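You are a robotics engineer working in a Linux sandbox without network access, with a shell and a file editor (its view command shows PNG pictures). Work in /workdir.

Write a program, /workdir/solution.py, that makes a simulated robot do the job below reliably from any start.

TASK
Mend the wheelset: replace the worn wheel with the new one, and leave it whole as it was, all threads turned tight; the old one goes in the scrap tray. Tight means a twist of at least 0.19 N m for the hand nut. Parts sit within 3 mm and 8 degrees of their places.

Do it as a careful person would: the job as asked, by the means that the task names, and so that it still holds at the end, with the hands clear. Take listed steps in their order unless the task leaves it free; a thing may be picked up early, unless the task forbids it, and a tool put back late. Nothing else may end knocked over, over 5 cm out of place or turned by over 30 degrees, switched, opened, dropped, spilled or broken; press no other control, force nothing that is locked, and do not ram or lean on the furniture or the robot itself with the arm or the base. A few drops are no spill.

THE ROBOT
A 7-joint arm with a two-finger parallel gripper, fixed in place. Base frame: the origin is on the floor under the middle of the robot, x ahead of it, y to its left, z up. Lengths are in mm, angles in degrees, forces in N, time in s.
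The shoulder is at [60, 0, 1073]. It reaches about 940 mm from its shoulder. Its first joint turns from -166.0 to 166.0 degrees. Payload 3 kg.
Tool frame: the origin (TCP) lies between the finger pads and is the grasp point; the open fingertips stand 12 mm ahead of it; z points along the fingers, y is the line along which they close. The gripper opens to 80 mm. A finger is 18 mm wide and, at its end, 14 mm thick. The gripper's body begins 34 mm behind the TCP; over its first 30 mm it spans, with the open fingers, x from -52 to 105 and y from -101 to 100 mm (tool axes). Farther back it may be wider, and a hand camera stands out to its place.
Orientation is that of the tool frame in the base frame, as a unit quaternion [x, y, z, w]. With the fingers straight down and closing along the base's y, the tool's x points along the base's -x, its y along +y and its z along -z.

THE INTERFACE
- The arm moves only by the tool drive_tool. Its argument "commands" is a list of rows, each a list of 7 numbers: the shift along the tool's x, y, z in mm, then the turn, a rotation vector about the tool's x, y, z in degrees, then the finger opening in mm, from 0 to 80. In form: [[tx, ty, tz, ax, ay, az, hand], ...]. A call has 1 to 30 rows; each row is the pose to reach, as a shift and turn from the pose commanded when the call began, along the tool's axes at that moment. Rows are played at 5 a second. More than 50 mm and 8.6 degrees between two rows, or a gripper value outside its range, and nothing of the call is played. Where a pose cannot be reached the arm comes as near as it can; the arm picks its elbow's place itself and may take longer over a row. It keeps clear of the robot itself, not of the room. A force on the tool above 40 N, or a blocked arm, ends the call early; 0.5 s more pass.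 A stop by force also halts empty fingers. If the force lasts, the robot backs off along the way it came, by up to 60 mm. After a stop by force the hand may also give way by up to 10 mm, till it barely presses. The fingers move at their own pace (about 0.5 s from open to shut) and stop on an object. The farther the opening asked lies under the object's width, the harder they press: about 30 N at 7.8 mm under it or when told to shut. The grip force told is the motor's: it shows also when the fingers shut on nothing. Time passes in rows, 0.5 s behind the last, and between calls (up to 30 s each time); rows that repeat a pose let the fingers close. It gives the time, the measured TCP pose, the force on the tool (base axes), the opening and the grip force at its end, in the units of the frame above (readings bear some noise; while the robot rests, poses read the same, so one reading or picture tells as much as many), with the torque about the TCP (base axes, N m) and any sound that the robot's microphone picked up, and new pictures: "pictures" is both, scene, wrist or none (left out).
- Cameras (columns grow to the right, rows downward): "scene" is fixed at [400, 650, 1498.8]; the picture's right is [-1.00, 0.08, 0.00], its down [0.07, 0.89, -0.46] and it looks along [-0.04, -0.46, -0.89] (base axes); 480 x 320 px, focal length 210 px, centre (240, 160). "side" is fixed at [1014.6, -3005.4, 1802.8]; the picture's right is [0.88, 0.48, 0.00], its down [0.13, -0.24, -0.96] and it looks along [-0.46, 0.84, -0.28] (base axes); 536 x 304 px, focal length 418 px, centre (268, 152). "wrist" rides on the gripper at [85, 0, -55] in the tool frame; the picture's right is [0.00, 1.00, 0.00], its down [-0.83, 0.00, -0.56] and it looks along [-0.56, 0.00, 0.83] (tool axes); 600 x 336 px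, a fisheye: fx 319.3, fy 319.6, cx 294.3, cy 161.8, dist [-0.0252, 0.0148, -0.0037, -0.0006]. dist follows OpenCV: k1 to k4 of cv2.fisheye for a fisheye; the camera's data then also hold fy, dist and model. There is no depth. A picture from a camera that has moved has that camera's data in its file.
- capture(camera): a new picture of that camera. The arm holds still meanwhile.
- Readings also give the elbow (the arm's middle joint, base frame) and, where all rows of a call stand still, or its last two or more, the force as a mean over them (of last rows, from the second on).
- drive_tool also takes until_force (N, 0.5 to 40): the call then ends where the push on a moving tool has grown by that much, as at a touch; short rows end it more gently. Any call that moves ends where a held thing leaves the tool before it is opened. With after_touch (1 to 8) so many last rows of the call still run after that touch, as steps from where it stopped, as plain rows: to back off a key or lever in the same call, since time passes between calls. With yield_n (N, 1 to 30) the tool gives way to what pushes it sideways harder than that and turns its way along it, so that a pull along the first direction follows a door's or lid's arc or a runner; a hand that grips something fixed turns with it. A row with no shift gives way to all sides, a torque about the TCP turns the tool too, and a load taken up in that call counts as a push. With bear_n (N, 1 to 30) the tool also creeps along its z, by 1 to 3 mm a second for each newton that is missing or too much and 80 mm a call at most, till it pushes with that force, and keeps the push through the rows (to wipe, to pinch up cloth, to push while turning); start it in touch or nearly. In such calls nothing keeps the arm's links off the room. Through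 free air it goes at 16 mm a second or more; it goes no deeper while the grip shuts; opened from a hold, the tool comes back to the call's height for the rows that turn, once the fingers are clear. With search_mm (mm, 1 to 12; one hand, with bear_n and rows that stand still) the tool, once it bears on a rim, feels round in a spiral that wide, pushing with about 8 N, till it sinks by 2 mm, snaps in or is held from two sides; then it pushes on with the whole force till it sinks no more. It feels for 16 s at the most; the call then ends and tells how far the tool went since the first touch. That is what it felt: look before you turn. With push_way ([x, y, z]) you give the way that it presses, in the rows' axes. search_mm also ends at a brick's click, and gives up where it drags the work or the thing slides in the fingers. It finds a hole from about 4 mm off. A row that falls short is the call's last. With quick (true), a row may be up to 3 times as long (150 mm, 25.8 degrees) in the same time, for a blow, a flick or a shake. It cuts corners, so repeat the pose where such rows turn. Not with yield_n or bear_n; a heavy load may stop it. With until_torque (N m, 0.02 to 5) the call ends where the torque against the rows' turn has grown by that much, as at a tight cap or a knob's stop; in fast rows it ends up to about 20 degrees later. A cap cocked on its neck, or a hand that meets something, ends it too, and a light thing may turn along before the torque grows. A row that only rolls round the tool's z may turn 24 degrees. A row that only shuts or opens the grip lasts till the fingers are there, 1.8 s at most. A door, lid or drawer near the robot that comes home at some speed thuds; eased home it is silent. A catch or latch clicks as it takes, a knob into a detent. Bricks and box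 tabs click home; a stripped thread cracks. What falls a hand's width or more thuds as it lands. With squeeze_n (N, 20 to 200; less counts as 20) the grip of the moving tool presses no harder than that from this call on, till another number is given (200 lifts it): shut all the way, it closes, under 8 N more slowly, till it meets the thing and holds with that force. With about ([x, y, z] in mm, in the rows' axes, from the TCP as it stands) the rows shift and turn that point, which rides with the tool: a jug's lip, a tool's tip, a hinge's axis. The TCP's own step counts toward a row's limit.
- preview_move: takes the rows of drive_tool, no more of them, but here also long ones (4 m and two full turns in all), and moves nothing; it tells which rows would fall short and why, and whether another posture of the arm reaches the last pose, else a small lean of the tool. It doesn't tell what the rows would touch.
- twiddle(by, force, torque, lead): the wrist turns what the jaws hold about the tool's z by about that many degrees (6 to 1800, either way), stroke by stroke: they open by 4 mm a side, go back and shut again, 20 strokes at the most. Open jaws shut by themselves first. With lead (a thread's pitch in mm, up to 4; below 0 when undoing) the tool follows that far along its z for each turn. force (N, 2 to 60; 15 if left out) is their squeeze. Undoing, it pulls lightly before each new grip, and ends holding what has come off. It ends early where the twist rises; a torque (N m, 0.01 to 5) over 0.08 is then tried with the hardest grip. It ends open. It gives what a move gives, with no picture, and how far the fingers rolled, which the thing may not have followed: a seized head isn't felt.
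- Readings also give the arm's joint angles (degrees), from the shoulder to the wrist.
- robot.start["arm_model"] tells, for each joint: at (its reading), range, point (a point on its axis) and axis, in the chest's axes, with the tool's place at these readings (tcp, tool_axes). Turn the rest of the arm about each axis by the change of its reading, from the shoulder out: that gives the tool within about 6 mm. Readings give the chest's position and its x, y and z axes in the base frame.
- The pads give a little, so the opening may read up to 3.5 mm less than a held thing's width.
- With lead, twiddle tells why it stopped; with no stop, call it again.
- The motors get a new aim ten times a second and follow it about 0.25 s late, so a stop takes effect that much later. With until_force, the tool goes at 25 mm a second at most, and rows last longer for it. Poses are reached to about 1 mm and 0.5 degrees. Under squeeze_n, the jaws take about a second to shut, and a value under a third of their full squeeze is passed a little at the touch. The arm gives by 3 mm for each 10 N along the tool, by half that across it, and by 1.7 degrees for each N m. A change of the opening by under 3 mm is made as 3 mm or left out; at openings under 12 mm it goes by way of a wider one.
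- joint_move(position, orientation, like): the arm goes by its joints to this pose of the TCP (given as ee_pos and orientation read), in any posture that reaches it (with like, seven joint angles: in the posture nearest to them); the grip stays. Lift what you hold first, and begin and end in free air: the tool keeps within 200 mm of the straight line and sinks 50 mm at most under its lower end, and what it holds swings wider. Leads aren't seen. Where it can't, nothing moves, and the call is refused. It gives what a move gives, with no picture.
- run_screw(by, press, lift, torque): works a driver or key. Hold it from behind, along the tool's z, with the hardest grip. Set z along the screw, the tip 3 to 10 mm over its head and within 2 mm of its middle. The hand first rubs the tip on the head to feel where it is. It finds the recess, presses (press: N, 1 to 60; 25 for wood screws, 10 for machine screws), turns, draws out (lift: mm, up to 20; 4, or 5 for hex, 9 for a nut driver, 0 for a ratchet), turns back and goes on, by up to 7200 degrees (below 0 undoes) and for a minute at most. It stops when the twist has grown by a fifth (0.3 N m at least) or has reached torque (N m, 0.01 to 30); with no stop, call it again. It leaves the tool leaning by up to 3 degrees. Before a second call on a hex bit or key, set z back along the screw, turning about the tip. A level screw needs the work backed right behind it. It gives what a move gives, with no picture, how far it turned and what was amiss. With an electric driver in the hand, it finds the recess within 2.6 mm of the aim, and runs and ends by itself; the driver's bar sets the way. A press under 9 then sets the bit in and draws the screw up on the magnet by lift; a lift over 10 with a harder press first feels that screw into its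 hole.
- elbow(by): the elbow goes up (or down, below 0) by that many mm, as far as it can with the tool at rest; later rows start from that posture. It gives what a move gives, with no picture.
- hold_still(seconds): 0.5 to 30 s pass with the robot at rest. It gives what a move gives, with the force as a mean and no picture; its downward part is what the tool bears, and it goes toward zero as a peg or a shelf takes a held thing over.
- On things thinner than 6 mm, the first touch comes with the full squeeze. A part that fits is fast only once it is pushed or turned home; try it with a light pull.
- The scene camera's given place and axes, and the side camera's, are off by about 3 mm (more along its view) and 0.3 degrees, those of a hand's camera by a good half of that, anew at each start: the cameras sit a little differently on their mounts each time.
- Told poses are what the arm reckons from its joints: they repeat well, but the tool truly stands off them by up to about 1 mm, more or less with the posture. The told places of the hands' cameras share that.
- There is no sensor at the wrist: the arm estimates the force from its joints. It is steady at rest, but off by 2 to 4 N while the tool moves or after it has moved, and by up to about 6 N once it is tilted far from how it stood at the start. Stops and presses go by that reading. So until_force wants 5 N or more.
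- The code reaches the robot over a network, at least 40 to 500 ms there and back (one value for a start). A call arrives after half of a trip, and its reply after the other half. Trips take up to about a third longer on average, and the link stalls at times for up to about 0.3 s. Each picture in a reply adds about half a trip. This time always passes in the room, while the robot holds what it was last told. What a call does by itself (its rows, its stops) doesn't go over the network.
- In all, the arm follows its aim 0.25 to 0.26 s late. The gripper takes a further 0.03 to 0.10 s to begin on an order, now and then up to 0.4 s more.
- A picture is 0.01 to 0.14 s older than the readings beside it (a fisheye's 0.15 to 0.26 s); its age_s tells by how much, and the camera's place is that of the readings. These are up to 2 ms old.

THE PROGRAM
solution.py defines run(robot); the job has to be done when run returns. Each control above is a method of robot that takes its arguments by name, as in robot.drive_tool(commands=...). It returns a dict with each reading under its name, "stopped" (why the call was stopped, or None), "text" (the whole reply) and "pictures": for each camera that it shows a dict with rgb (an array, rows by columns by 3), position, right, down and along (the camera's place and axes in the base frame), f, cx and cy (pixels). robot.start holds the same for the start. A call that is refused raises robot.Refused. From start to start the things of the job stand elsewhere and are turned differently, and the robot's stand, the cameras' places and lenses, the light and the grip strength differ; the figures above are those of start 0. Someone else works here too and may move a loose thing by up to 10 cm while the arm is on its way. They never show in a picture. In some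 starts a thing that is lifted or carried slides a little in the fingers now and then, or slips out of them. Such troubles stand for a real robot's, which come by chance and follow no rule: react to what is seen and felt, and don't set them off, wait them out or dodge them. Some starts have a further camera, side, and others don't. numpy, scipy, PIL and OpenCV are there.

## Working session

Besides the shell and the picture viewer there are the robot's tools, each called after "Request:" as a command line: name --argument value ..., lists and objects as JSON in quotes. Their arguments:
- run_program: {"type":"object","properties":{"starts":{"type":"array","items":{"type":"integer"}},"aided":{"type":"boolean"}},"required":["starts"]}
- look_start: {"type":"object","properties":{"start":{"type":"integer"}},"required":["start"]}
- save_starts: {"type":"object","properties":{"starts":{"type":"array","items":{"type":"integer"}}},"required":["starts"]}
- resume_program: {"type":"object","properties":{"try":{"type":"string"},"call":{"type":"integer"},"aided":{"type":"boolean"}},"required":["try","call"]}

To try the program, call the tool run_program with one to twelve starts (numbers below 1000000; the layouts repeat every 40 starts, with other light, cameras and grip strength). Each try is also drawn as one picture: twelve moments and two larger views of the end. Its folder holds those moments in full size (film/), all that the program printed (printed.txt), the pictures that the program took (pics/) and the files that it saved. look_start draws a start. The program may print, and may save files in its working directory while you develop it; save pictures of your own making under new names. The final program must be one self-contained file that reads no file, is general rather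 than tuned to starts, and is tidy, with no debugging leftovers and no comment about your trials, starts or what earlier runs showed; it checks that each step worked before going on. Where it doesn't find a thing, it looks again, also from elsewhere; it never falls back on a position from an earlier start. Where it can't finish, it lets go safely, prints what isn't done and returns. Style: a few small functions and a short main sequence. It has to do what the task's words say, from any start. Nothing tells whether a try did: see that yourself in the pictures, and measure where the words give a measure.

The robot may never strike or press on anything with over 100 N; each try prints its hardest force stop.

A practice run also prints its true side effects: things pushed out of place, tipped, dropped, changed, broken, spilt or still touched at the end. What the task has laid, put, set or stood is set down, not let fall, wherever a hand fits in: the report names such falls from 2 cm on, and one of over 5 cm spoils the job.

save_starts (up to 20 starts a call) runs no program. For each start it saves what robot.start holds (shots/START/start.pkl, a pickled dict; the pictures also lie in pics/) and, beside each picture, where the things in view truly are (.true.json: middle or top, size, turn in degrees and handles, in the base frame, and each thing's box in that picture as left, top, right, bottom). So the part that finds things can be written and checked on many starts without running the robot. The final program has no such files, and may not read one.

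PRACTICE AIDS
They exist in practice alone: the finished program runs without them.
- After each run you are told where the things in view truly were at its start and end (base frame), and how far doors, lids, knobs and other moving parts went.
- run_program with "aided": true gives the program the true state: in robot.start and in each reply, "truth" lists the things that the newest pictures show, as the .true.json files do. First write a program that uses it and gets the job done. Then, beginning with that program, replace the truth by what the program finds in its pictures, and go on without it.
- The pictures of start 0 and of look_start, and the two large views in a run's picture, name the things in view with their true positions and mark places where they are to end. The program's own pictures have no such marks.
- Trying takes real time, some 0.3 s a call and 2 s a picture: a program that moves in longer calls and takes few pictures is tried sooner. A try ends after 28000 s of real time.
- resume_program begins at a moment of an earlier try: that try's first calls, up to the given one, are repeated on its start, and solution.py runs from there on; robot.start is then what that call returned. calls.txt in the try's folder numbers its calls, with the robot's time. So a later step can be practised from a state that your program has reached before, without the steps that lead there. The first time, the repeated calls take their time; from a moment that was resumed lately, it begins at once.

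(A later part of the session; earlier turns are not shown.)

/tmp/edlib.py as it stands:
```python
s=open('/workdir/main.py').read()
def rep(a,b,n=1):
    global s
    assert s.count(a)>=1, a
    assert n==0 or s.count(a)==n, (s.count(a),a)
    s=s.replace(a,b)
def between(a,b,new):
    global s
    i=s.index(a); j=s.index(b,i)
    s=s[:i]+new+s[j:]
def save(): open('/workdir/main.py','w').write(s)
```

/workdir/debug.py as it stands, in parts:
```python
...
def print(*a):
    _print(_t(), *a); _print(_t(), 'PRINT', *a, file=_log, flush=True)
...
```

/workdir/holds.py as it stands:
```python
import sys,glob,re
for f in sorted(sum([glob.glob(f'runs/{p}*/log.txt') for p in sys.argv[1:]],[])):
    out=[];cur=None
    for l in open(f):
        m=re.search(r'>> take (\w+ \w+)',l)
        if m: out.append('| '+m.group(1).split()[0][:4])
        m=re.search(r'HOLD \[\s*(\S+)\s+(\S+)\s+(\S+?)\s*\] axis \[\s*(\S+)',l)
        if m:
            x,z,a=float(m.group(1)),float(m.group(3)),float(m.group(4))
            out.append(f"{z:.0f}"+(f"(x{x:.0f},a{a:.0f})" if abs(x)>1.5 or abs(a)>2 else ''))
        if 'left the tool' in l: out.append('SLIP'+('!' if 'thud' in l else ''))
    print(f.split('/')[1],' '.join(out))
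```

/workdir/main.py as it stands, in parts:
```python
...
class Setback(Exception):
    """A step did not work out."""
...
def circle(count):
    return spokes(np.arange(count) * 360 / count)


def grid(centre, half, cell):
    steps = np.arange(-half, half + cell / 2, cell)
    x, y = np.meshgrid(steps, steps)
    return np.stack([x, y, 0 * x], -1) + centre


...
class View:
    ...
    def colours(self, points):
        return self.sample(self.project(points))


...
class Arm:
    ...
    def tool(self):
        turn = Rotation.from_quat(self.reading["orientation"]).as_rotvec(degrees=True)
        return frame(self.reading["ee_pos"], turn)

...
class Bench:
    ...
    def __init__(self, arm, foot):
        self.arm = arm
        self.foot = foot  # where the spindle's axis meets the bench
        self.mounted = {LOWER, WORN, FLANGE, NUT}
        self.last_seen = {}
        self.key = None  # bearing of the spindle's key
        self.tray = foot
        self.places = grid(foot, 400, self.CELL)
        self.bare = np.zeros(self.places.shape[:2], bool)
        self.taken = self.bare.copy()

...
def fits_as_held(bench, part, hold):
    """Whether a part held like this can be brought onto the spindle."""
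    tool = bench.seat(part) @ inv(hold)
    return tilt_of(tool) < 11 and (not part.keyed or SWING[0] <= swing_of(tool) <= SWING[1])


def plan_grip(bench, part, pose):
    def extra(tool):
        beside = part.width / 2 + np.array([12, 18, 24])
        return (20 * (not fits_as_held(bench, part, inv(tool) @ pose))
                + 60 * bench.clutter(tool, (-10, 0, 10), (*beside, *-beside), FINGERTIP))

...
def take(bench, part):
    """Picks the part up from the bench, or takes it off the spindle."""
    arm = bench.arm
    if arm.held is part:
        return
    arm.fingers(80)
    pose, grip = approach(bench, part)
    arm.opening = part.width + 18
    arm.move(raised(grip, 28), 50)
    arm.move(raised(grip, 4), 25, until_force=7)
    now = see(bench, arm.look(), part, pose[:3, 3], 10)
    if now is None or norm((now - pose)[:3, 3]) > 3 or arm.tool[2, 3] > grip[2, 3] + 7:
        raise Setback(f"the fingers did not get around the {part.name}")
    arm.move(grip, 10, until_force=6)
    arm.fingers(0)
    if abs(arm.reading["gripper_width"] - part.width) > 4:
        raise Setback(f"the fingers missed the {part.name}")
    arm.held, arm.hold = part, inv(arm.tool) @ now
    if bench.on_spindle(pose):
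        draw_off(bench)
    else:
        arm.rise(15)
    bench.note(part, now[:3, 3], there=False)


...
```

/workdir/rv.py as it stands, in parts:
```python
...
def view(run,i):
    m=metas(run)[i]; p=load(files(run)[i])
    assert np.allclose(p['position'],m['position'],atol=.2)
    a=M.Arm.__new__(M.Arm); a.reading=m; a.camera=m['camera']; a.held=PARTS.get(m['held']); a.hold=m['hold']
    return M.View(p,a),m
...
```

```bash
cd /workdir && cat > /tmp/e2.py <<'EOF'
exec(open('/tmp/edlib.py').read())
rep('''        self.last_seen = {}
''','''        self.last_seen = {}
        self.balked = []  # grips that the fingers did not get down to
''')
rep('''        return (20 * (not fits_as_held(bench, part, inv(tool) @ pose))
''','''        repeats = sum(norm((tool - old)[:3, 3]) < 15 and abs(tool[:3, 1] @ old[:3, 1]) > 0.94
                      for old in bench.balked)
        return (20 * (not fits_as_held(bench, part, inv(tool) @ pose)) + 15 * repeats
''')
rep('''        raise Setback(f"the fingers did not get around the {part.name}")''',
'''        bench.balked.append(grip)
        raise Setback(f"the fingers did not get around the {part.name}")''')
save()
EOF
python3 /tmp/e2.py && cat main.py debug.py > solution.py && (cd /tmp && python3 -c "
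import runpy; m=runpy.run_path('/workdir/solution.py'); print('ok')") && grep -E "PLAN|HOLD|>> (take|slide_on|park|check_seated|screw_on|wiggle)|PRINT" runs/016_start36/log.txt | cut -c1-120
```

```text
ok
  39.9 >> take hand nut
  50.8   PLAN [240.96 572.58 883.5 ] swing 0 tilt 0.0
 177.8 >> park
 177.8   PLAN [ 80.71 552.31 757.59] swing 140 tilt 0.4
 186.4   HOLD [ 0.2   0.04 18.42] axis [-0.01  0.  ] yaw -180.0
 195.1 >> take clamp flange
 208.2   PLAN [240.96 572.58 866.6 ] swing 0 tilt 0.0
 225.9 >> park
 225.9   PLAN [368.71 467.96 753.26] swing 46 tilt 0.5
 234.7   HOLD [-0.47 -0.07 12.96] axis [ 0.97 -0.01] yaw -180.0
 249.3 >> take worn wheel
 258.9   PLAN [240.96 572.58 854.8 ] swing 0 tilt 0.0
 278.0   PLAN [395.51 611.81 773.01] swing -9 tilt 0.6
 286.6   HOLD [-0.5   0.2  28.12] axis [-0.09 -0.01] yaw -180.0
 311.7 >> take new wheel
 322.2   PLAN [230.46 682.67 769.02] swing 195 tilt 0.0
 345.8 >> slide_on
 345.8 PRINT trying again: the new wheel needs another grip
 345.8 >> park
 345.8   PLAN [ 92.58 680.04 768.59] swing 197 tilt 0.4
 355.5   HOLD [ 0.18 -0.13 28.03] axis [-0.53 -0.01] yaw -150.4
 369.1 >> take new wheel
 380.8   PLAN [ 94.68 679.34 769.09] swing 25 tilt 0.0
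 400.5 >> slide_on
 408.2   HOLD [ 0.16  0.08 28.05] axis [0.02 0.04] yaw 37.1
 420.1 >> check_seated new wheel
 424.1 >> take clamp flange
 434.6   PLAN [368.98 466.74 752.14] swing 50 tilt 0.0
 454.8 >> slide_on
 462.3   HOLD [ 0.27  0.05 12.51] axis [0.32 0.02] yaw -180.0
 477.3 >> check_seated clamp flange
 481.3 >> take hand nut
 491.4   PLAN [ 80.67 552.19 757.47] swing -50 tilt 0.0
 511.3 >> screw_on
 511.3 >> slide_on
 523.7   HOLD [-0.52  0.07 17.74] axis [0.38 0.03] yaw 180.0
 679.5 >> check_seated hand nut
 683.5 PRINT the wheel set is mended
```

Request:
run_program --starts '[73,77,75,60,38,15,0,56]' --aided true

```text
start 73: the program ran to its end; ended at 606 s after 357 calls; force stops 0; side effects: none; picture: runs/017_start73/film.png
truly, at the start (base frame, mm): roughing wheel middle [723.0, 260.0, 784.0], turned -90.0 degrees; polishing wheel middle [723.0, 260.0, 812.0], turned -90.0 degrees; new wheel middle [822.0, 399.0, 754.0], turned -166.0 degrees; clamp flange middle [723.0, 260.0, 859.0], turned -90.0 degrees; hand nut middle [723.0, 260.0, 878.0], turned -90.0 degrees; worn wheel middle [723.0, 260.0, 840.0], turned -90.0 degrees; scrap tray top [768.0, 103.0, 744.0], turned 90.0 degrees; spray carton middle [598.0, 530.0, 751.0], turned 0.0 degrees
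truly, at the end (base frame, mm): roughing wheel middle [723.0, 260.0, 784.0], turned -90.0 degrees; polishing wheel middle [723.0, 260.0, 812.0], turned -90.0 degrees; new wheel middle [724.0, 260.0, 840.0], turned -89.0 degrees; clamp flange middle [723.0, 261.0, 859.0], turned -63.0 degrees; hand nut middle [723.0, 260.0, 878.0], turned 20.0 degrees; worn wheel middle [766.0, 105.0, 758.0], turned -20.0 degrees; scrap tray top [768.0, 103.0, 744.0], turned 90.0 degrees; scrap tray middle [768.0, 103.0, 750.0], turned -90.0 degrees; cloth carton middle [718.0, 528.0, 749.0], turned 0.0 degrees; leaflet middle [1056.0, 292.0, 873.0], turned -96.0 degrees; spray carton middle [598.0, 530.0, 751.0], turned 0.0 degrees; battery middle [717.0, -75.0, 768.0], turned -90.0 degrees; lens stop middle [792.0, -70.0, 762.0], turned -90.0 degrees; battery middle [717.0, -110.0, 768.0], turned -90.0 degrees; teal mailer right inner wall middle [655.0, 616.0, 741.0], turned to 0.0 degrees (shut 90.0, open 0.0); lens table middle [907.0, -75.0, 749.0], turned 0.0 degrees
truly, parts that move: teal mailer right inner wall turns from 90 (shut) to 0 (open) degrees: 0 at the start, 0 to 0 on the way, 0 at the end; teal mailer right wall top turns from 90 (shut) to 0 (open) degrees: 0 at the start, 0 to 0 on the way, 0 at the end; teal mailer right outer wall turns from 90 (shut) to 0 (open) degrees: -0 at the start, -0 to -0 on the way, -0 at the end; teal mailer right front ear turns from 90 (shut) to 0 (open) degrees: -0 at the start, -0 to -0 on the way, -0 at the end; teal mailer right back ear turns from 90 (shut) to 0 (open) degrees: 0 at the start, 0 to 0 on the way, 0 at the end; teal mailer right lid wing turns from 90 (shut) to 0 (open) degrees: 0 at the start, 0 to 0 on the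 way, 0 at the end
 305.5 trying again: the new wheel needs another grip
 603.1 the wheel set is mended

start 77: the program ran to its end; ended at 582 s after 346 calls; force stops 0; side effects: none; picture: runs/017_start77/film.png
truly, at the start (base frame, mm): roughing wheel middle [575.0, 518.0, 784.0], turned -45.0 degrees; polishing wheel middle [575.0, 518.0, 812.0], turned -45.0 degrees; new wheel middle [561.0, 683.0, 754.0], turned 6.0 degrees; clamp flange middle [575.0, 518.0, 859.0], turned -45.0 degrees; hand nut middle [575.0, 518.0, 878.0], turned -45.0 degrees; worn wheel middle [575.0, 518.0, 840.0], turned -45.0 degrees; scrap tray top [718.0, 439.0, 744.0], turned 135.0 degrees
truly, at the end (base frame, mm): roughing wheel middle [575.0, 518.0, 784.0], turned -45.0 degrees; polishing wheel middle [575.0, 518.0, 812.0], turned -45.0 degrees; new wheel middle [575.0, 518.0, 840.0], turned -44.0 degrees; clamp flange middle [575.0, 518.0, 859.0], turned -8.0 degrees; hand nut middle [575.0, 518.0, 878.0], turned 143.0 degrees; worn wheel middle [715.0, 438.0, 758.0], turned 25.0 degrees; scrap tray top [718.0, 439.0, 744.0], turned 135.0 degrees; scrap tray middle [718.0, 439.0, 750.0], turned -45.0 degrees; leaflet middle [796.0, 742.0, 873.0], turned -46.0 degrees; cloth carton middle [382.0, 704.0, 749.0], turned 45.0 degrees; spray carton middle [296.0, 621.0, 751.0], turned 45.0 degrees; battery middle [808.0, 277.0, 768.0], turned -45.0 degrees; lens stop middle [857.0, 334.0, 762.0], turned -45.0 degrees; battery middle [832.0, 252.0, 768.0], turned -45.0 degrees; teal mailer right inner wall middle [275.0, 722.0, 741.0], turned to 0.0 degrees (shut 90.0, open 0.0); lens table middle [942.0, 412.0, 749.0], turned 45.0 degrees
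truly, parts that move: teal mailer right inner wall turns from 90 (shut) to 0 (open) degrees: 0 at the start, 0 to 0 on the way, 0 at the end; teal mailer right wall top turns from 90 (shut) to 0 (open) degrees: 0 at the start, 0 to 0 on the way, 0 at the end; teal mailer right outer wall turns from 90 (shut) to 0 (open) degrees: -0 at the start, -0 to -0 on the way, -0 at the end; teal mailer right back ear turns from 90 (shut) to 0 (open) degrees: 0 at the start, 0 to 0 on the way, 0 at the end; teal mailer right front ear turns from 90 (shut) to 0 (open) degrees: -0 at the start, -0 to -0 on the way, -0 at the end; teal mailer right lid wing turns from 90 (shut) to 0 (open) degrees: 0 at the start, 0 to 0 on the way, 0 at the end
 298.9 trying again: the new wheel needs another grip
 579.5 the wheel set is mended

start 75: the program ran to its end; ended at 587 s after 348 calls; force stops 0; side effects: none; picture: runs/017_start75/film.png
truly, at the start (base frame, mm): roughing wheel middle [695.0, -257.0, 784.0], turned -135.0 degrees; polishing wheel middle [695.0, -257.0, 812.0], turned -135.0 degrees; new wheel middle [879.0, -198.0, 754.0], turned -141.0 degrees; clamp flange middle [695.0, -257.0, 859.0], turned -135.0 degrees; hand nut middle [695.0, -257.0, 878.0], turned -135.0 degrees; worn wheel middle [695.0, -257.0, 840.0], turned -135.0 degrees; scrap tray top [616.0, -400.0, 744.0], turned 45.0 degrees; battery middle [454.0, -489.0, 768.0], turned -135.0 degrees; battery middle [429.0, -514.0, 768.0], turned -135.0 degrees; target lamp middle [404.0, -539.0, 756.0], turned -135.0 degrees; marker pin middle [382.0, -561.0, 757.0], turned -135.0 degrees; marker pin middle [361.0, -583.0, 757.0], turned -135.0 degrees; parts stand middle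 [399.0, -544.0, 748.0], turned -135.0 degrees; marker pin middle [339.0, -604.0, 757.0], turned -135.0 degrees; lens stop middle [511.0, -539.0, 762.0], turned -135.0 degrees
truly, at the end (base frame, mm): roughing wheel middle [695.0, -257.0, 784.0], turned -135.0 degrees; polishing wheel middle [695.0, -257.0, 812.0], turned -135.0 degrees; new wheel middle [695.0, -256.0, 840.0], turned -131.0 degrees; clamp flange middle [696.0, -256.0, 859.0], turned -108.0 degrees; hand nut middle [695.0, -257.0, 878.0], turned 52.0 degrees; worn wheel middle [615.0, -397.0, 758.0], turned -65.0 degrees; scrap tray top [616.0, -400.0, 744.0], turned 45.0 degrees; scrap tray middle [616.0, -400.0, 750.0], turned -135.0 degrees; leaflet middle [937.0, -441.0, 873.0], turned -131.0 degrees; cloth carton middle [881.0, -64.0, 749.0], turned -45.0 degrees; spray carton middle [798.0, 23.0, 751.0], turned -45.0 degrees; battery middle [454.0, -489.0, 768.0], turned -135.0 degrees; lens stop middle [511.0, -539.0, 762.0], turned -135.0 degrees; teal mailer right inner wall middle [899.0, 43.0, 741.0], turned to 0.0 degrees (shut 90.0, open 0.0); lens table middle [588.0, -624.0, 749.0], turned -45.0 degrees; teal mailer right wall top middle [923.0, 67.0, 741.0], turned to 0.0 degrees (shut 90.0, open 0.0)
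truly, parts that move: teal mailer right inner wall turns from 90 (shut) to 0 (open) degrees: 0 at the start, 0 to 0 on the way, 0 at the end; teal mailer right wall top turns from 90 (shut) to 0 (open) degrees: 0 at the start, 0 to 0 on the way, 0 at the end; teal mailer right outer wall turns from 90 (shut) to 0 (open) degrees: -0 at the start, -0 to -0 on the way, -0 at the end; teal mailer right front ear turns from 90 (shut) to 0 (open) degrees: -0 at the start, -0 to -0 on the way, -0 at the end; teal mailer right back ear turns from 90 (shut) to 0 (open) degrees: 0 at the start, 0 to 0 on the way, 0 at the end; teal mailer right lid wing turns from 90 (shut) to 0 (open) degrees: 0 at the start, 0 to 0 on the way, 0 at the end
 298.4 trying again: the new wheel needs another grip
 584.4 the wheel set is mended

start 60: the program ran to its end; ended at 689 s after 360 calls; force stops 0; side effects: none; picture: runs/017_start60/film.png
truly, at the start (base frame, mm): roughing wheel middle [373.0, 660.0, 784.0], turned -90.0 degrees; polishing wheel middle [373.0, 660.0, 812.0], turned -90.0 degrees; new wheel middle [319.0, 799.0, 754.0], turned -62.0 degrees; clamp flange middle [373.0, 660.0, 859.0], turned -90.0 degrees; hand nut middle [373.0, 660.0, 878.0], turned -90.0 degrees; worn wheel middle [373.0, 660.0, 840.0], turned -90.0 degrees; scrap tray top [418.0, 503.0, 744.0], turned 90.0 degrees; battery middle [367.0, 290.0, 768.0], turned -90.0 degrees; battery middle [367.0, 325.0, 768.0], turned -90.0 degrees; lens stop middle [442.0, 330.0, 762.0], turned -90.0 degrees; target lamp middle [367.0, 255.0, 756.0], turned -90.0 degrees; marker pin middle [367.0, 223.0, 757.0], turned -90.0 degrees; marker pin middle [367.0, 193.0, 757.0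], turned -90.0 degrees; parts stand middle [367.0, 247.0, 748.0], turned -90.0 degrees; axis wheel middle [447.0, 255.0, 746.0], turned -90.0 degrees; marker pin middle [367.0, 163.0, 757.0], turned -90.0 degrees
truly, at the end (base frame, mm): roughing wheel middle [373.0, 660.0, 784.0], turned -90.0 degrees; polishing wheel middle [373.0, 660.0, 812.0], turned -90.0 degrees; new wheel middle [373.0, 660.0, 840.0], turned -90.0 degrees; clamp flange middle [373.0, 660.0, 859.0], turned 24.0 degrees; hand nut middle [373.0, 660.0, 878.0], turned -92.0 degrees; worn wheel middle [417.0, 502.0, 758.0], turned -85.0 degrees; scrap tray top [418.0, 503.0, 744.0], turned 90.0 degrees; scrap tray middle [418.0, 503.0, 750.0], turned -90.0 degrees; leaflet middle [645.0, 743.0, 873.0], turned -78.0 degrees; cloth carton middle [368.0, 928.0, 749.0], turned 0.0 degrees; spray carton middle [248.0, 930.0, 751.0], turned 0.0 degrees; battery middle [367.0, 325.0, 768.0], turned -90.0 degrees; lens stop middle [442.0, 330.0, 762.0], turned -90.0 degrees; battery middle [367.0, 290.0, 768.0], turned -90.0 degrees; teal mailer right inner wall middle [305.0, 1016.0, 741.0], turned to 0.0 degrees (shut 90.0, open 0.0); lens table middle [557.0, 325.0, 749.0], turned 0.0 degrees
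truly, parts that move: teal mailer right inner wall turns from 90 (shut) to 0 (open) degrees: 0 at the start, 0 to 0 on the way, 0 at the end; teal mailer right wall top turns from 90 (shut) to 0 (open) degrees: 0 at the start, 0 to 0 on the way, 0 at the end; teal mailer right outer wall turns from 90 (shut) to 0 (open) degrees: -0 at the start, -0 to -0 on the way, -0 at the end; teal mailer right front ear turns from 90 (shut) to 0 (open) degrees: -0 at the start, -0 to -0 on the way, -0 at the end; teal mailer right back ear turns from 90 (shut) to 0 (open) degrees: 0 at the start, 0 to 0 on the way, 0 at the end; teal mailer right lid wing turns from 90 (shut) to 0 (open) degrees: 0 at the start, 0 to 0 on the way, 0 at the end
 222.0 trying again: the clamp flange slipped out of the fingers
 375.2 trying again: the new wheel needs another grip
 685.4 the wheel set is mended

start 38: the program ran to its end; ended at 580 s after 336 calls; force stops 0; side effects: none; picture: runs/017_start38/film.png
truly, at the start (base frame, mm): roughing wheel middle [623.0, 310.0, 784.0], turned -90.0 degrees; polishing wheel middle [623.0, 310.0, 812.0], turned -90.0 degrees; new wheel middle [735.0, 456.0, 754.0], turned -110.0 degrees; clamp flange middle [623.0, 310.0, 859.0], turned -90.0 degrees; hand nut middle [623.0, 310.0, 878.0], turned -90.0 degrees; worn wheel middle [623.0, 310.0, 840.0], turned -90.0 degrees; scrap tray top [668.0, 153.0, 744.0], turned 90.0 degrees; battery middle [617.0, -60.0, 768.0], turned -90.0 degrees; battery middle [617.0, -25.0, 768.0], turned -90.0 degrees; target lamp middle [617.0, -95.0, 756.0], turned -90.0 degrees
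truly, at the end (base frame, mm): roughing wheel middle [623.0, 310.0, 784.0], turned -90.0 degrees; polishing wheel middle [623.0, 310.0, 812.0], turned -90.0 degrees; new wheel middle [623.0, 311.0, 840.0], turned -87.0 degrees; clamp flange middle [623.0, 311.0, 859.0], turned 179.0 degrees; hand nut middle [623.0, 310.0, 878.0], turned -80.0 degrees; worn wheel middle [669.0, 152.0, 758.0], turned -33.0 degrees; scrap tray top [668.0, 153.0, 744.0], turned 90.0 degrees; scrap tray middle [668.0, 153.0, 750.0], turned -90.0 degrees; cloth carton middle [618.0, 578.0, 749.0], turned 0.0 degrees; leaflet middle [942.0, 355.0, 873.0], turned -82.0 degrees; spray carton middle [498.0, 580.0, 751.0], turned 0.0 degrees; battery middle [617.0, -25.0, 768.0], turned -90.0 degrees; lens stop middle [692.0, -20.0, 762.0], turned -90.0 degrees; battery middle [617.0, -60.0, 768.0], turned -90.0 degrees; teal mailer right inner wall middle [555.0, 666.0, 741.0], turned to 0.0 degrees (shut 90.0, open 0.0); lens table middle [807.0, -25.0, 749.0], turned 0.0 degrees
truly, parts that move: teal mailer right inner wall turns from 90 (shut) to 0 (open) degrees: 0 at the start, 0 to 0 on the way, 0 at the end; teal mailer right wall top turns from 90 (shut) to 0 (open) degrees: 0 at the start, 0 to 0 on the way, 0 at the end; teal mailer right outer wall turns from 90 (shut) to 0 (open) degrees: -0 at the start, -0 to -0 on the way, -0 at the end; teal mailer right front ear turns from 90 (shut) to 0 (open) degrees: -0 at the start, -0 to -0 on the way, -0 at the end; teal mailer right back ear turns from 90 (shut) to 0 (open) degrees: 0 at the start, 0 to 0 on the way, 0 at the end; teal mailer right lid wing turns from 90 (shut) to 0 (open) degrees: 0 at the start, 0 to 0 on the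 way, 0 at the end; teal mailer lid turns from 90 (shut) to 0 (open) degrees: -0 at the start, -0 to -0 on the way, -0 at the end; teal mailer tuck flap turns from 90 (shut) to 0 (open) degrees: -0 at the start, -0 to -0 on the way, -0 at the end
 577.2 the wheel set is mended

start 15: the program ran to its end; ended at 593 s after 329 calls; force stops 0; side effects: none; picture: runs/017_start15/film.png
truly, at the start (base frame, mm): roughing wheel middle [221.0, 589.0, 784.0], turned -45.0 degrees; polishing wheel middle [221.0, 589.0, 812.0], turned -45.0 degrees; new wheel middle [258.0, 722.0, 754.0], turned 42.0 degrees; clamp flange middle [221.0, 589.0, 859.0], turned -45.0 degrees; hand nut middle [221.0, 589.0, 878.0], turned -45.0 degrees; worn wheel middle [221.0, 589.0, 840.0], turned -45.0 degrees; scrap tray top [364.0, 510.0, 744.0], turned 135.0 degrees
truly, at the end (base frame, mm): roughing wheel middle [221.0, 589.0, 784.0], turned -45.0 degrees; polishing wheel middle [221.0, 589.0, 812.0], turned -45.0 degrees; new wheel middle [222.0, 589.0, 840.0], turned -44.0 degrees; clamp flange middle [84.0, 672.0, 746.0], turned -125.0 degrees; hand nut middle [64.0, 564.0, 752.0], turned -71.0 degrees; worn wheel middle [364.0, 509.0, 758.0], turned -110.0 degrees; scrap tray top [364.0, 510.0, 744.0], turned 135.0 degrees; scrap tray middle [364.0, 510.0, 750.0], turned -45.0 degrees; battery middle [454.0, 348.0, 768.0], turned -45.0 degrees; battery middle [479.0, 323.0, 768.0], turned -45.0 degrees; lens stop middle [503.0, 404.0, 762.0], turned -45.0 degrees; target lamp middle [503.0, 298.0, 756.0], turned -45.0 degrees; parts stand middle [509.0, 293.0, 748.0], turned -45.0 degrees; marker pin middle [526.0, 276.0, 757.0], turned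 -45.0 degrees; axis wheel middle [560.0, 355.0, 746.0], turned -45.0 degrees; marker pin middle [547.0, 255.0, 757.0], turned -45.0 degrees
truly, parts that move: teal mailer right inner wall turns from 90 (shut) to 0 (open) degrees: 0 at the start, 0 to 0 on the way, 0 at the end; teal mailer right wall top turns from 90 (shut) to 0 (open) degrees: 0 at the start, 0 to 0 on the way, 0 at the end; teal mailer right outer wall turns from 90 (shut) to 0 (open) degrees: -0 at the start, -0 to -0 on the way, -0 at the end; teal mailer right front ear turns from 90 (shut) to 0 (open) degrees: -0 at the start, -0 to -0 on the way, -0 at the end; teal mailer right back ear turns from 90 (shut) to 0 (open) degrees: 0 at the start, 0 to 0 on the way, 0 at the end; teal mailer right lid wing turns from 90 (shut) to 0 (open) degrees: 0 at the start, 0 to 0 on the way, 0 at the end
 306.3 trying again: the new wheel slipped out of the fingers
 346.7 trying again: the new wheel slipped out of the fingers
 396.2 trying again: the new wheel was not found
 445.0 trying again: the new wheel was not found
 492.9 trying again: the new wheel was not found
 540.4 trying again: the new wheel was not found
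 588.6 trying again: the new wheel was not found
 591.5 stopped: gave up on the new wheel; not done: put on the new wheel, put on the clamp flange, put on the hand nut

start 0: the program ran to its end; ended at 537 s after 336 calls; force stops 0; side effects: none; picture: runs/017_start0/film.png
truly, at the start (base frame, mm): roughing wheel middle [575.0, 448.0, 784.0], turned -45.0 degrees; polishing wheel middle [575.0, 448.0, 812.0], turned -45.0 degrees; new wheel middle [544.0, 620.0, 754.0], turned 12.0 degrees; clamp flange middle [575.0, 448.0, 859.0], turned -45.0 degrees; hand nut middle [575.0, 448.0, 878.0], turned -45.0 degrees; worn wheel middle [575.0, 448.0, 840.0], turned -45.0 degrees; scrap tray top [718.0, 368.0, 744.0], turned 135.0 degrees; spray carton middle [296.0, 550.0, 751.0], turned 45.0 degrees
truly, at the end (base frame, mm): roughing wheel middle [575.0, 448.0, 784.0], turned -45.0 degrees; polishing wheel middle [575.0, 448.0, 812.0], turned -45.0 degrees; new wheel middle [575.0, 448.0, 840.0], turned -46.0 degrees; clamp flange middle [575.0, 448.0, 859.0], turned -47.0 degrees; hand nut middle [575.0, 448.0, 878.0], turned -139.0 degrees; worn wheel middle [716.0, 368.0, 758.0], turned 50.0 degrees; scrap tray top [718.0, 368.0, 744.0], turned 135.0 degrees; scrap tray middle [718.0, 368.0, 750.0], turned -45.0 degrees; leaflet middle [802.0, 636.0, 873.0], turned -47.0 degrees; cloth carton middle [382.0, 634.0, 749.0], turned 45.0 degrees; spray carton middle [296.0, 550.0, 751.0], turned 45.0 degrees; battery middle [808.0, 206.0, 768.0], turned -45.0 degrees; lens stop middle [857.0, 263.0, 762.0], turned -45.0 degrees; battery middle [832.0, 182.0, 768.0], turned -45.0 degrees; teal mailer right inner wall middle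 [275.0, 651.0, 741.0], turned to 0.0 degrees (shut 90.0, open 0.0); lens table middle [942.0, 341.0, 749.0], turned 45.0 degrees
truly, parts that move: teal mailer right inner wall turns from 90 (shut) to 0 (open) degrees: 0 at the start, 0 to 0 on the way, 0 at the end; teal mailer right wall top turns from 90 (shut) to 0 (open) degrees: 0 at the start, 0 to 0 on the way, 0 at the end; teal mailer right outer wall turns from 90 (shut) to 0 (open) degrees: -0 at the start, -0 to -0 on the way, -0 at the end; teal mailer right back ear turns from 90 (shut) to 0 (open) degrees: 0 at the start, 0 to 0 on the way, 0 at the end; teal mailer right front ear turns from 90 (shut) to 0 (open) degrees: -0 at the start, -0 to -0 on the way, -0 at the end; teal mailer right lid wing turns from 90 (shut) to 0 (open) degrees: 0 at the start, 0 to 0 on the way, 0 at the end; teal mailer lid turns from 90 (shut) to 0 (open) degrees: -0 at the start, -0 to -0 on the way, -0 at the end
 534.9 the wheel set is mended

start 56: the program ran to its end; ended at 703 s after 404 calls; force stops 0; side effects: none; picture: runs/017_start56/film.png
truly, at the start (base frame, mm): roughing wheel middle [723.0, 310.0, 784.0], turned -90.0 degrees; polishing wheel middle [723.0, 310.0, 812.0], turned -90.0 degrees; new wheel middle [787.0, 476.0, 754.0], turned 168.0 degrees; clamp flange middle [723.0, 310.0, 859.0], turned -90.0 degrees; hand nut middle [723.0, 310.0, 878.0], turned -90.0 degrees; worn wheel middle [723.0, 310.0, 840.0], turned -90.0 degrees; scrap tray top [768.0, 153.0, 744.0], turned 90.0 degrees; battery middle [717.0, -25.0, 768.0], turned -90.0 degrees; battery middle [717.0, -60.0, 768.0], turned -90.0 degrees
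truly, at the end (base frame, mm): roughing wheel middle [723.0, 310.0, 784.0], turned -90.0 degrees; polishing wheel middle [723.0, 310.0, 812.0], turned -90.0 degrees; new wheel middle [724.0, 310.0, 840.0], turned -92.0 degrees; clamp flange middle [723.0, 310.0, 859.0], turned -171.0 degrees; hand nut middle [723.0, 310.0, 878.0], turned -91.0 degrees; worn wheel middle [769.0, 153.0, 758.0], turned -25.0 degrees; scrap tray top [768.0, 153.0, 744.0], turned 90.0 degrees; scrap tray middle [768.0, 153.0, 750.0], turned -90.0 degrees; leaflet middle [1015.0, 388.0, 873.0], turned -97.0 degrees; cloth carton middle [718.0, 578.0, 749.0], turned 0.0 degrees; spray carton middle [598.0, 580.0, 751.0], turned 0.0 degrees; battery middle [717.0, -25.0, 768.0], turned -90.0 degrees; lens stop middle [792.0, -20.0, 762.0], turned -90.0 degrees; battery middle [717.0, -60.0, 768.0], turned -90.0 degrees; teal mailer right inner wall middle [655.0, 666.0, 741.0], turned to 0.0 degrees (shut 90.0, open 0.0); lens table middle [907.0, -25.0, 749.0], turned 0.0 degrees
truly, parts that move: teal mailer right inner wall turns from 90 (shut) to 0 (open) degrees: 0 at the start, 0 to 0 on the way, 0 at the end; teal mailer right wall top turns from 90 (shut) to 0 (open) degrees: 0 at the start, 0 to 0 on the way, 0 at the end; teal mailer right outer wall turns from 90 (shut) to 0 (open) degrees: -0 at the start, -0 to -0 on the way, -0 at the end; teal mailer right front ear turns from 90 (shut) to 0 (open) degrees: -0 at the start, -0 to -0 on the way, -0 at the end; teal mailer right back ear turns from 90 (shut) to 0 (open) degrees: 0 at the start, 0 to 0 on the way, 0 at the end; teal mailer right lid wing turns from 90 (shut) to 0 (open) degrees: 0 at the start, 0 to 0 on the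 way, 0 at the end; teal mailer lid turns from 90 (shut) to 0 (open) degrees: -0 at the start, -0 to -0 on the way, -0 at the end
 326.4 trying again: the new wheel needs another grip
 699.9 the wheel set is mended
```

```bash
cd /workdir && cp main.py main_v3.py; python3 holds.py 017; grep -h "left the tool" runs/017*/log.txt | cut -c1-120; n=$(grep -n "slipped" runs/017_start15/log.txt | tail -1 | cut -d: -f1); sed -n "$((n-7)),$((n+22))p" runs/017_start15/log.txt | cut -c1-230 | grep -v "pictures"
```

```text
017_start0 | hand 16 | clam 13 | worn 29 | new 29(x3,a-6) | clam 13 | hand 17
017_start15 | hand 18 | clam 13 | worn 28 | new SLIP | new SLIP | new | new | new | new | new
017_start38 | hand 17 | clam 13 | worn 33 | new 29(x4,a-9) | clam 13 | hand 17
017_start56 | hand 20 | clam 14 | worn 29 | new 30(x-11,a27) | new 29 | clam 13 | hand 17
017_start60 | hand 19 | clam SLIP | clam 13 | worn 29 | new 30(x-6,a15) | new 28 | clam 12 | hand 17
017_start73 | hand 17 | clam 13 | worn 29 | new 29(x-9,a24) | new 29 | clam 13 | hand 17
017_start75 | hand 17 | clam 14 | worn 29 | new 30(x-7,a18) | new 28 | clam 13 | hand 18
017_start77 | hand 18 | clam 14 | worn 29 | new 30(x-7,a18) | new 28 | clam 12 | hand 17
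 306.3 #182 rows 8 {} p [258.7, 722.6, 838.3] sw 179.8 tilt 0.1 F [-1.2, -1.1, 1.4] Tz -0.11 w 0.0 g 30.7 j [  50   59  
 346.7 #204 rows 11 {} p [219.8, 589.5, 928.1] sw 103.3 tilt 0.6 F [0.1, 0.3, 0.7] Tz -0.1 w 0.0 g 11.9 j [ 39  25  37 1
 222.0 #117 rows 8 {'until_force': 15} p [371.8, 660.1, 889.9] sw 0.5 tilt 0.3 F [0.5, 2.1, -1.3] Tz 0.02 w 11.5 g 26.8 
 336.9 #199 rows 2 {'until_force': 6} p [257.2, 728.2, 769.1] sw 189.9 tilt 0.3 F [0.1, -0.4, 2.3] Tz -0.23 w 63.7 g 0.1 j [  51   68   37   65  -41   58 -172] 
 338.5 #200 rows 1 {'squeeze_n': 200} p [256.9, 728.4, 769.5] sw 189.9 tilt 0.3 F [0.3, -0.3, 2.0] Tz -0.18 w 45.1 g 38.8 j [  51   68   37   65  -41   58 -172] 
 340.0 #201 rows 4 {} p [256.7, 728.8, 783.8] sw 189.8 tilt 0.3 F [-0.6, -0.3, -3.6] Tz -0.02 w 45.1 g 38.8 j [  51   67   37   66  -40   59 -172] 
 340.0 >> slide_on
 342.2 #202 rows 8 {} p [256.6, 727.9, 935.5] sw 189.8 tilt 0.3 F [0.0, -2.1, -4.0] Tz -0.05 w 45.1 g 38.6 j [  48   54   42   67  -35   71 -174] 
 343.9 #203 rows 5 {} p [222.7, 588.7, 934.5] sw 190.2 tilt 0.3 F [-0.8, 0.4, -3.1] Tz 0.05 w 44.8 g 37.7 j [  26   31   52  111  -30   53 -170] 
 346.7 #204 rows 11 {} p [219.8, 589.5, 928.1] sw 103.3 tilt 0.6 F [0.1, 0.3, 0.7] Tz -0.1 w 0.0 g 11.9 j [ 39  25  37 112 -19  49 -90] ['stopped in row 11: the held thing left the tool; the commanded pose is now the measured one'
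 346.7 PRINT trying again: the new wheel slipped out of the fingers
 346.7 >> let_go
 347.8 #205 rows 1 {'squeeze_n': 200} p [220.1, 589.4, 928.1] sw 103.5 tilt 0.6 F [0.0, 0.3, 0.8] Tz -0.2 w 15.0 g 0.1 j [ 39  25  37 112 -19  49 -90] 
 348.6 #206 rows 1 {} p [220.4, 589.3, 935.5] sw 103.5 tilt 0.6 F [-1.3, -0.2, 0.0] Tz 0.04 w 15.0 g 0.0 j [ 38  24  38 112 -19  49 -90] 
 349.5 #207 rows 1 {} p [219.4, 589.7, 935.6] sw 103.4 tilt 0.6 F [-0.5, 0.0, -0.1] Tz -0.02 w 15.0 g 0.0 j [ 39  24  38 112 -19  49 -90] 
 349.5 >> take new wheel
 350.5 #208 rows 1 {'squeeze_n': 200} p [219.5, 589.7, 935.6] sw 103.4 tilt 0.6 F [-0.6, 0.1, -0.2] Tz -0.02 w 80.1 g 0.1 j [ 39  24  38 112 -19  49 -90] 
 350.5 >> locate new wheel
 353.8 #209 rows 13 {} p [238.3, 660.9, 1004.7] sw -0.6 tilt 0.2 F [-1.4, -0.8, 1.0] Tz -0.16 w 80.1 g 0.1 j [ 57  28  21  90 -11  63   7] 
 354.8   VIEW 39
 354.8   MEASURE new wheel  [] None TRUE [222.0, 589.0, 840.0] tilt 0 key -134.0
 358.2 #211 rows 12 {} p [323.6, 710.5, 1005.6] sw 95.5 tilt 0.2 F [-1.2, -0.8, -0.9] Tz -0.04 w 80.1 g 0.1 j [ 50  47  32  62 -24  75 -85] 
 359.2   VIEW 40
 359.2   MEASURE new wheel  [] None TRUE [222.0, 589.0, 840.0] tilt 0 key -134.0
 362.8 #213 rows 12 {} p [264.0, 758.0, 1005.2] sw 180.4 tilt 0.2 F [0.1, -1.4, 1.0] Tz -0.08 w 80.1 g 0.0 j [  58   60   41   42  -34   85 -170] 
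 363.9   VIEW 41
 363.9   MEASURE new wheel  [0.34] None TRUE [222.0, 589.0, 840.0] tilt 0 key -134.0
 371.1 #215 rows 30 {} p [195.1, 748.6, 1006.3] sw -70.4 tilt 0.1 F [0.2, -1.0, 0.8] Tz -0.04 w 80.1 g 0.1 j [74 44  8 61 -6 74 73] 
 372.4 #216 rows 3 {} p [189.3, 746.1, 1005.2] sw -95.2 tilt 0.3 F [-0.8, 0.3, -0.1] Tz -0.1 w 80.1 g 0.0 j [76 44  5 62 -3 74 96] 
```

```bash
cd /workdir && cat > t3.py <<'EOF'
from ev import *
ims=[]
for i in (80,81,82,83,87):
    v,m=view('013_start38',i)
    row=[]
    for z in (764,755.3,740.4):
        g=M.grid(np.array([490,353,z]),35,0.25)
        im=np.uint8(v.colours(g))[:,:,::-1].copy()
        for r in ((6.3,15) if z==764 else (21.8,)): cv2.circle(im,(140,140),int(r*4),(0,255,0),1)
        row.append(im)
    ims.append(np.vstack(row))
cv2.imwrite('v/a.png',np.hstack(ims))
EOF
python3 t3.py
```

```text
(no output)
```

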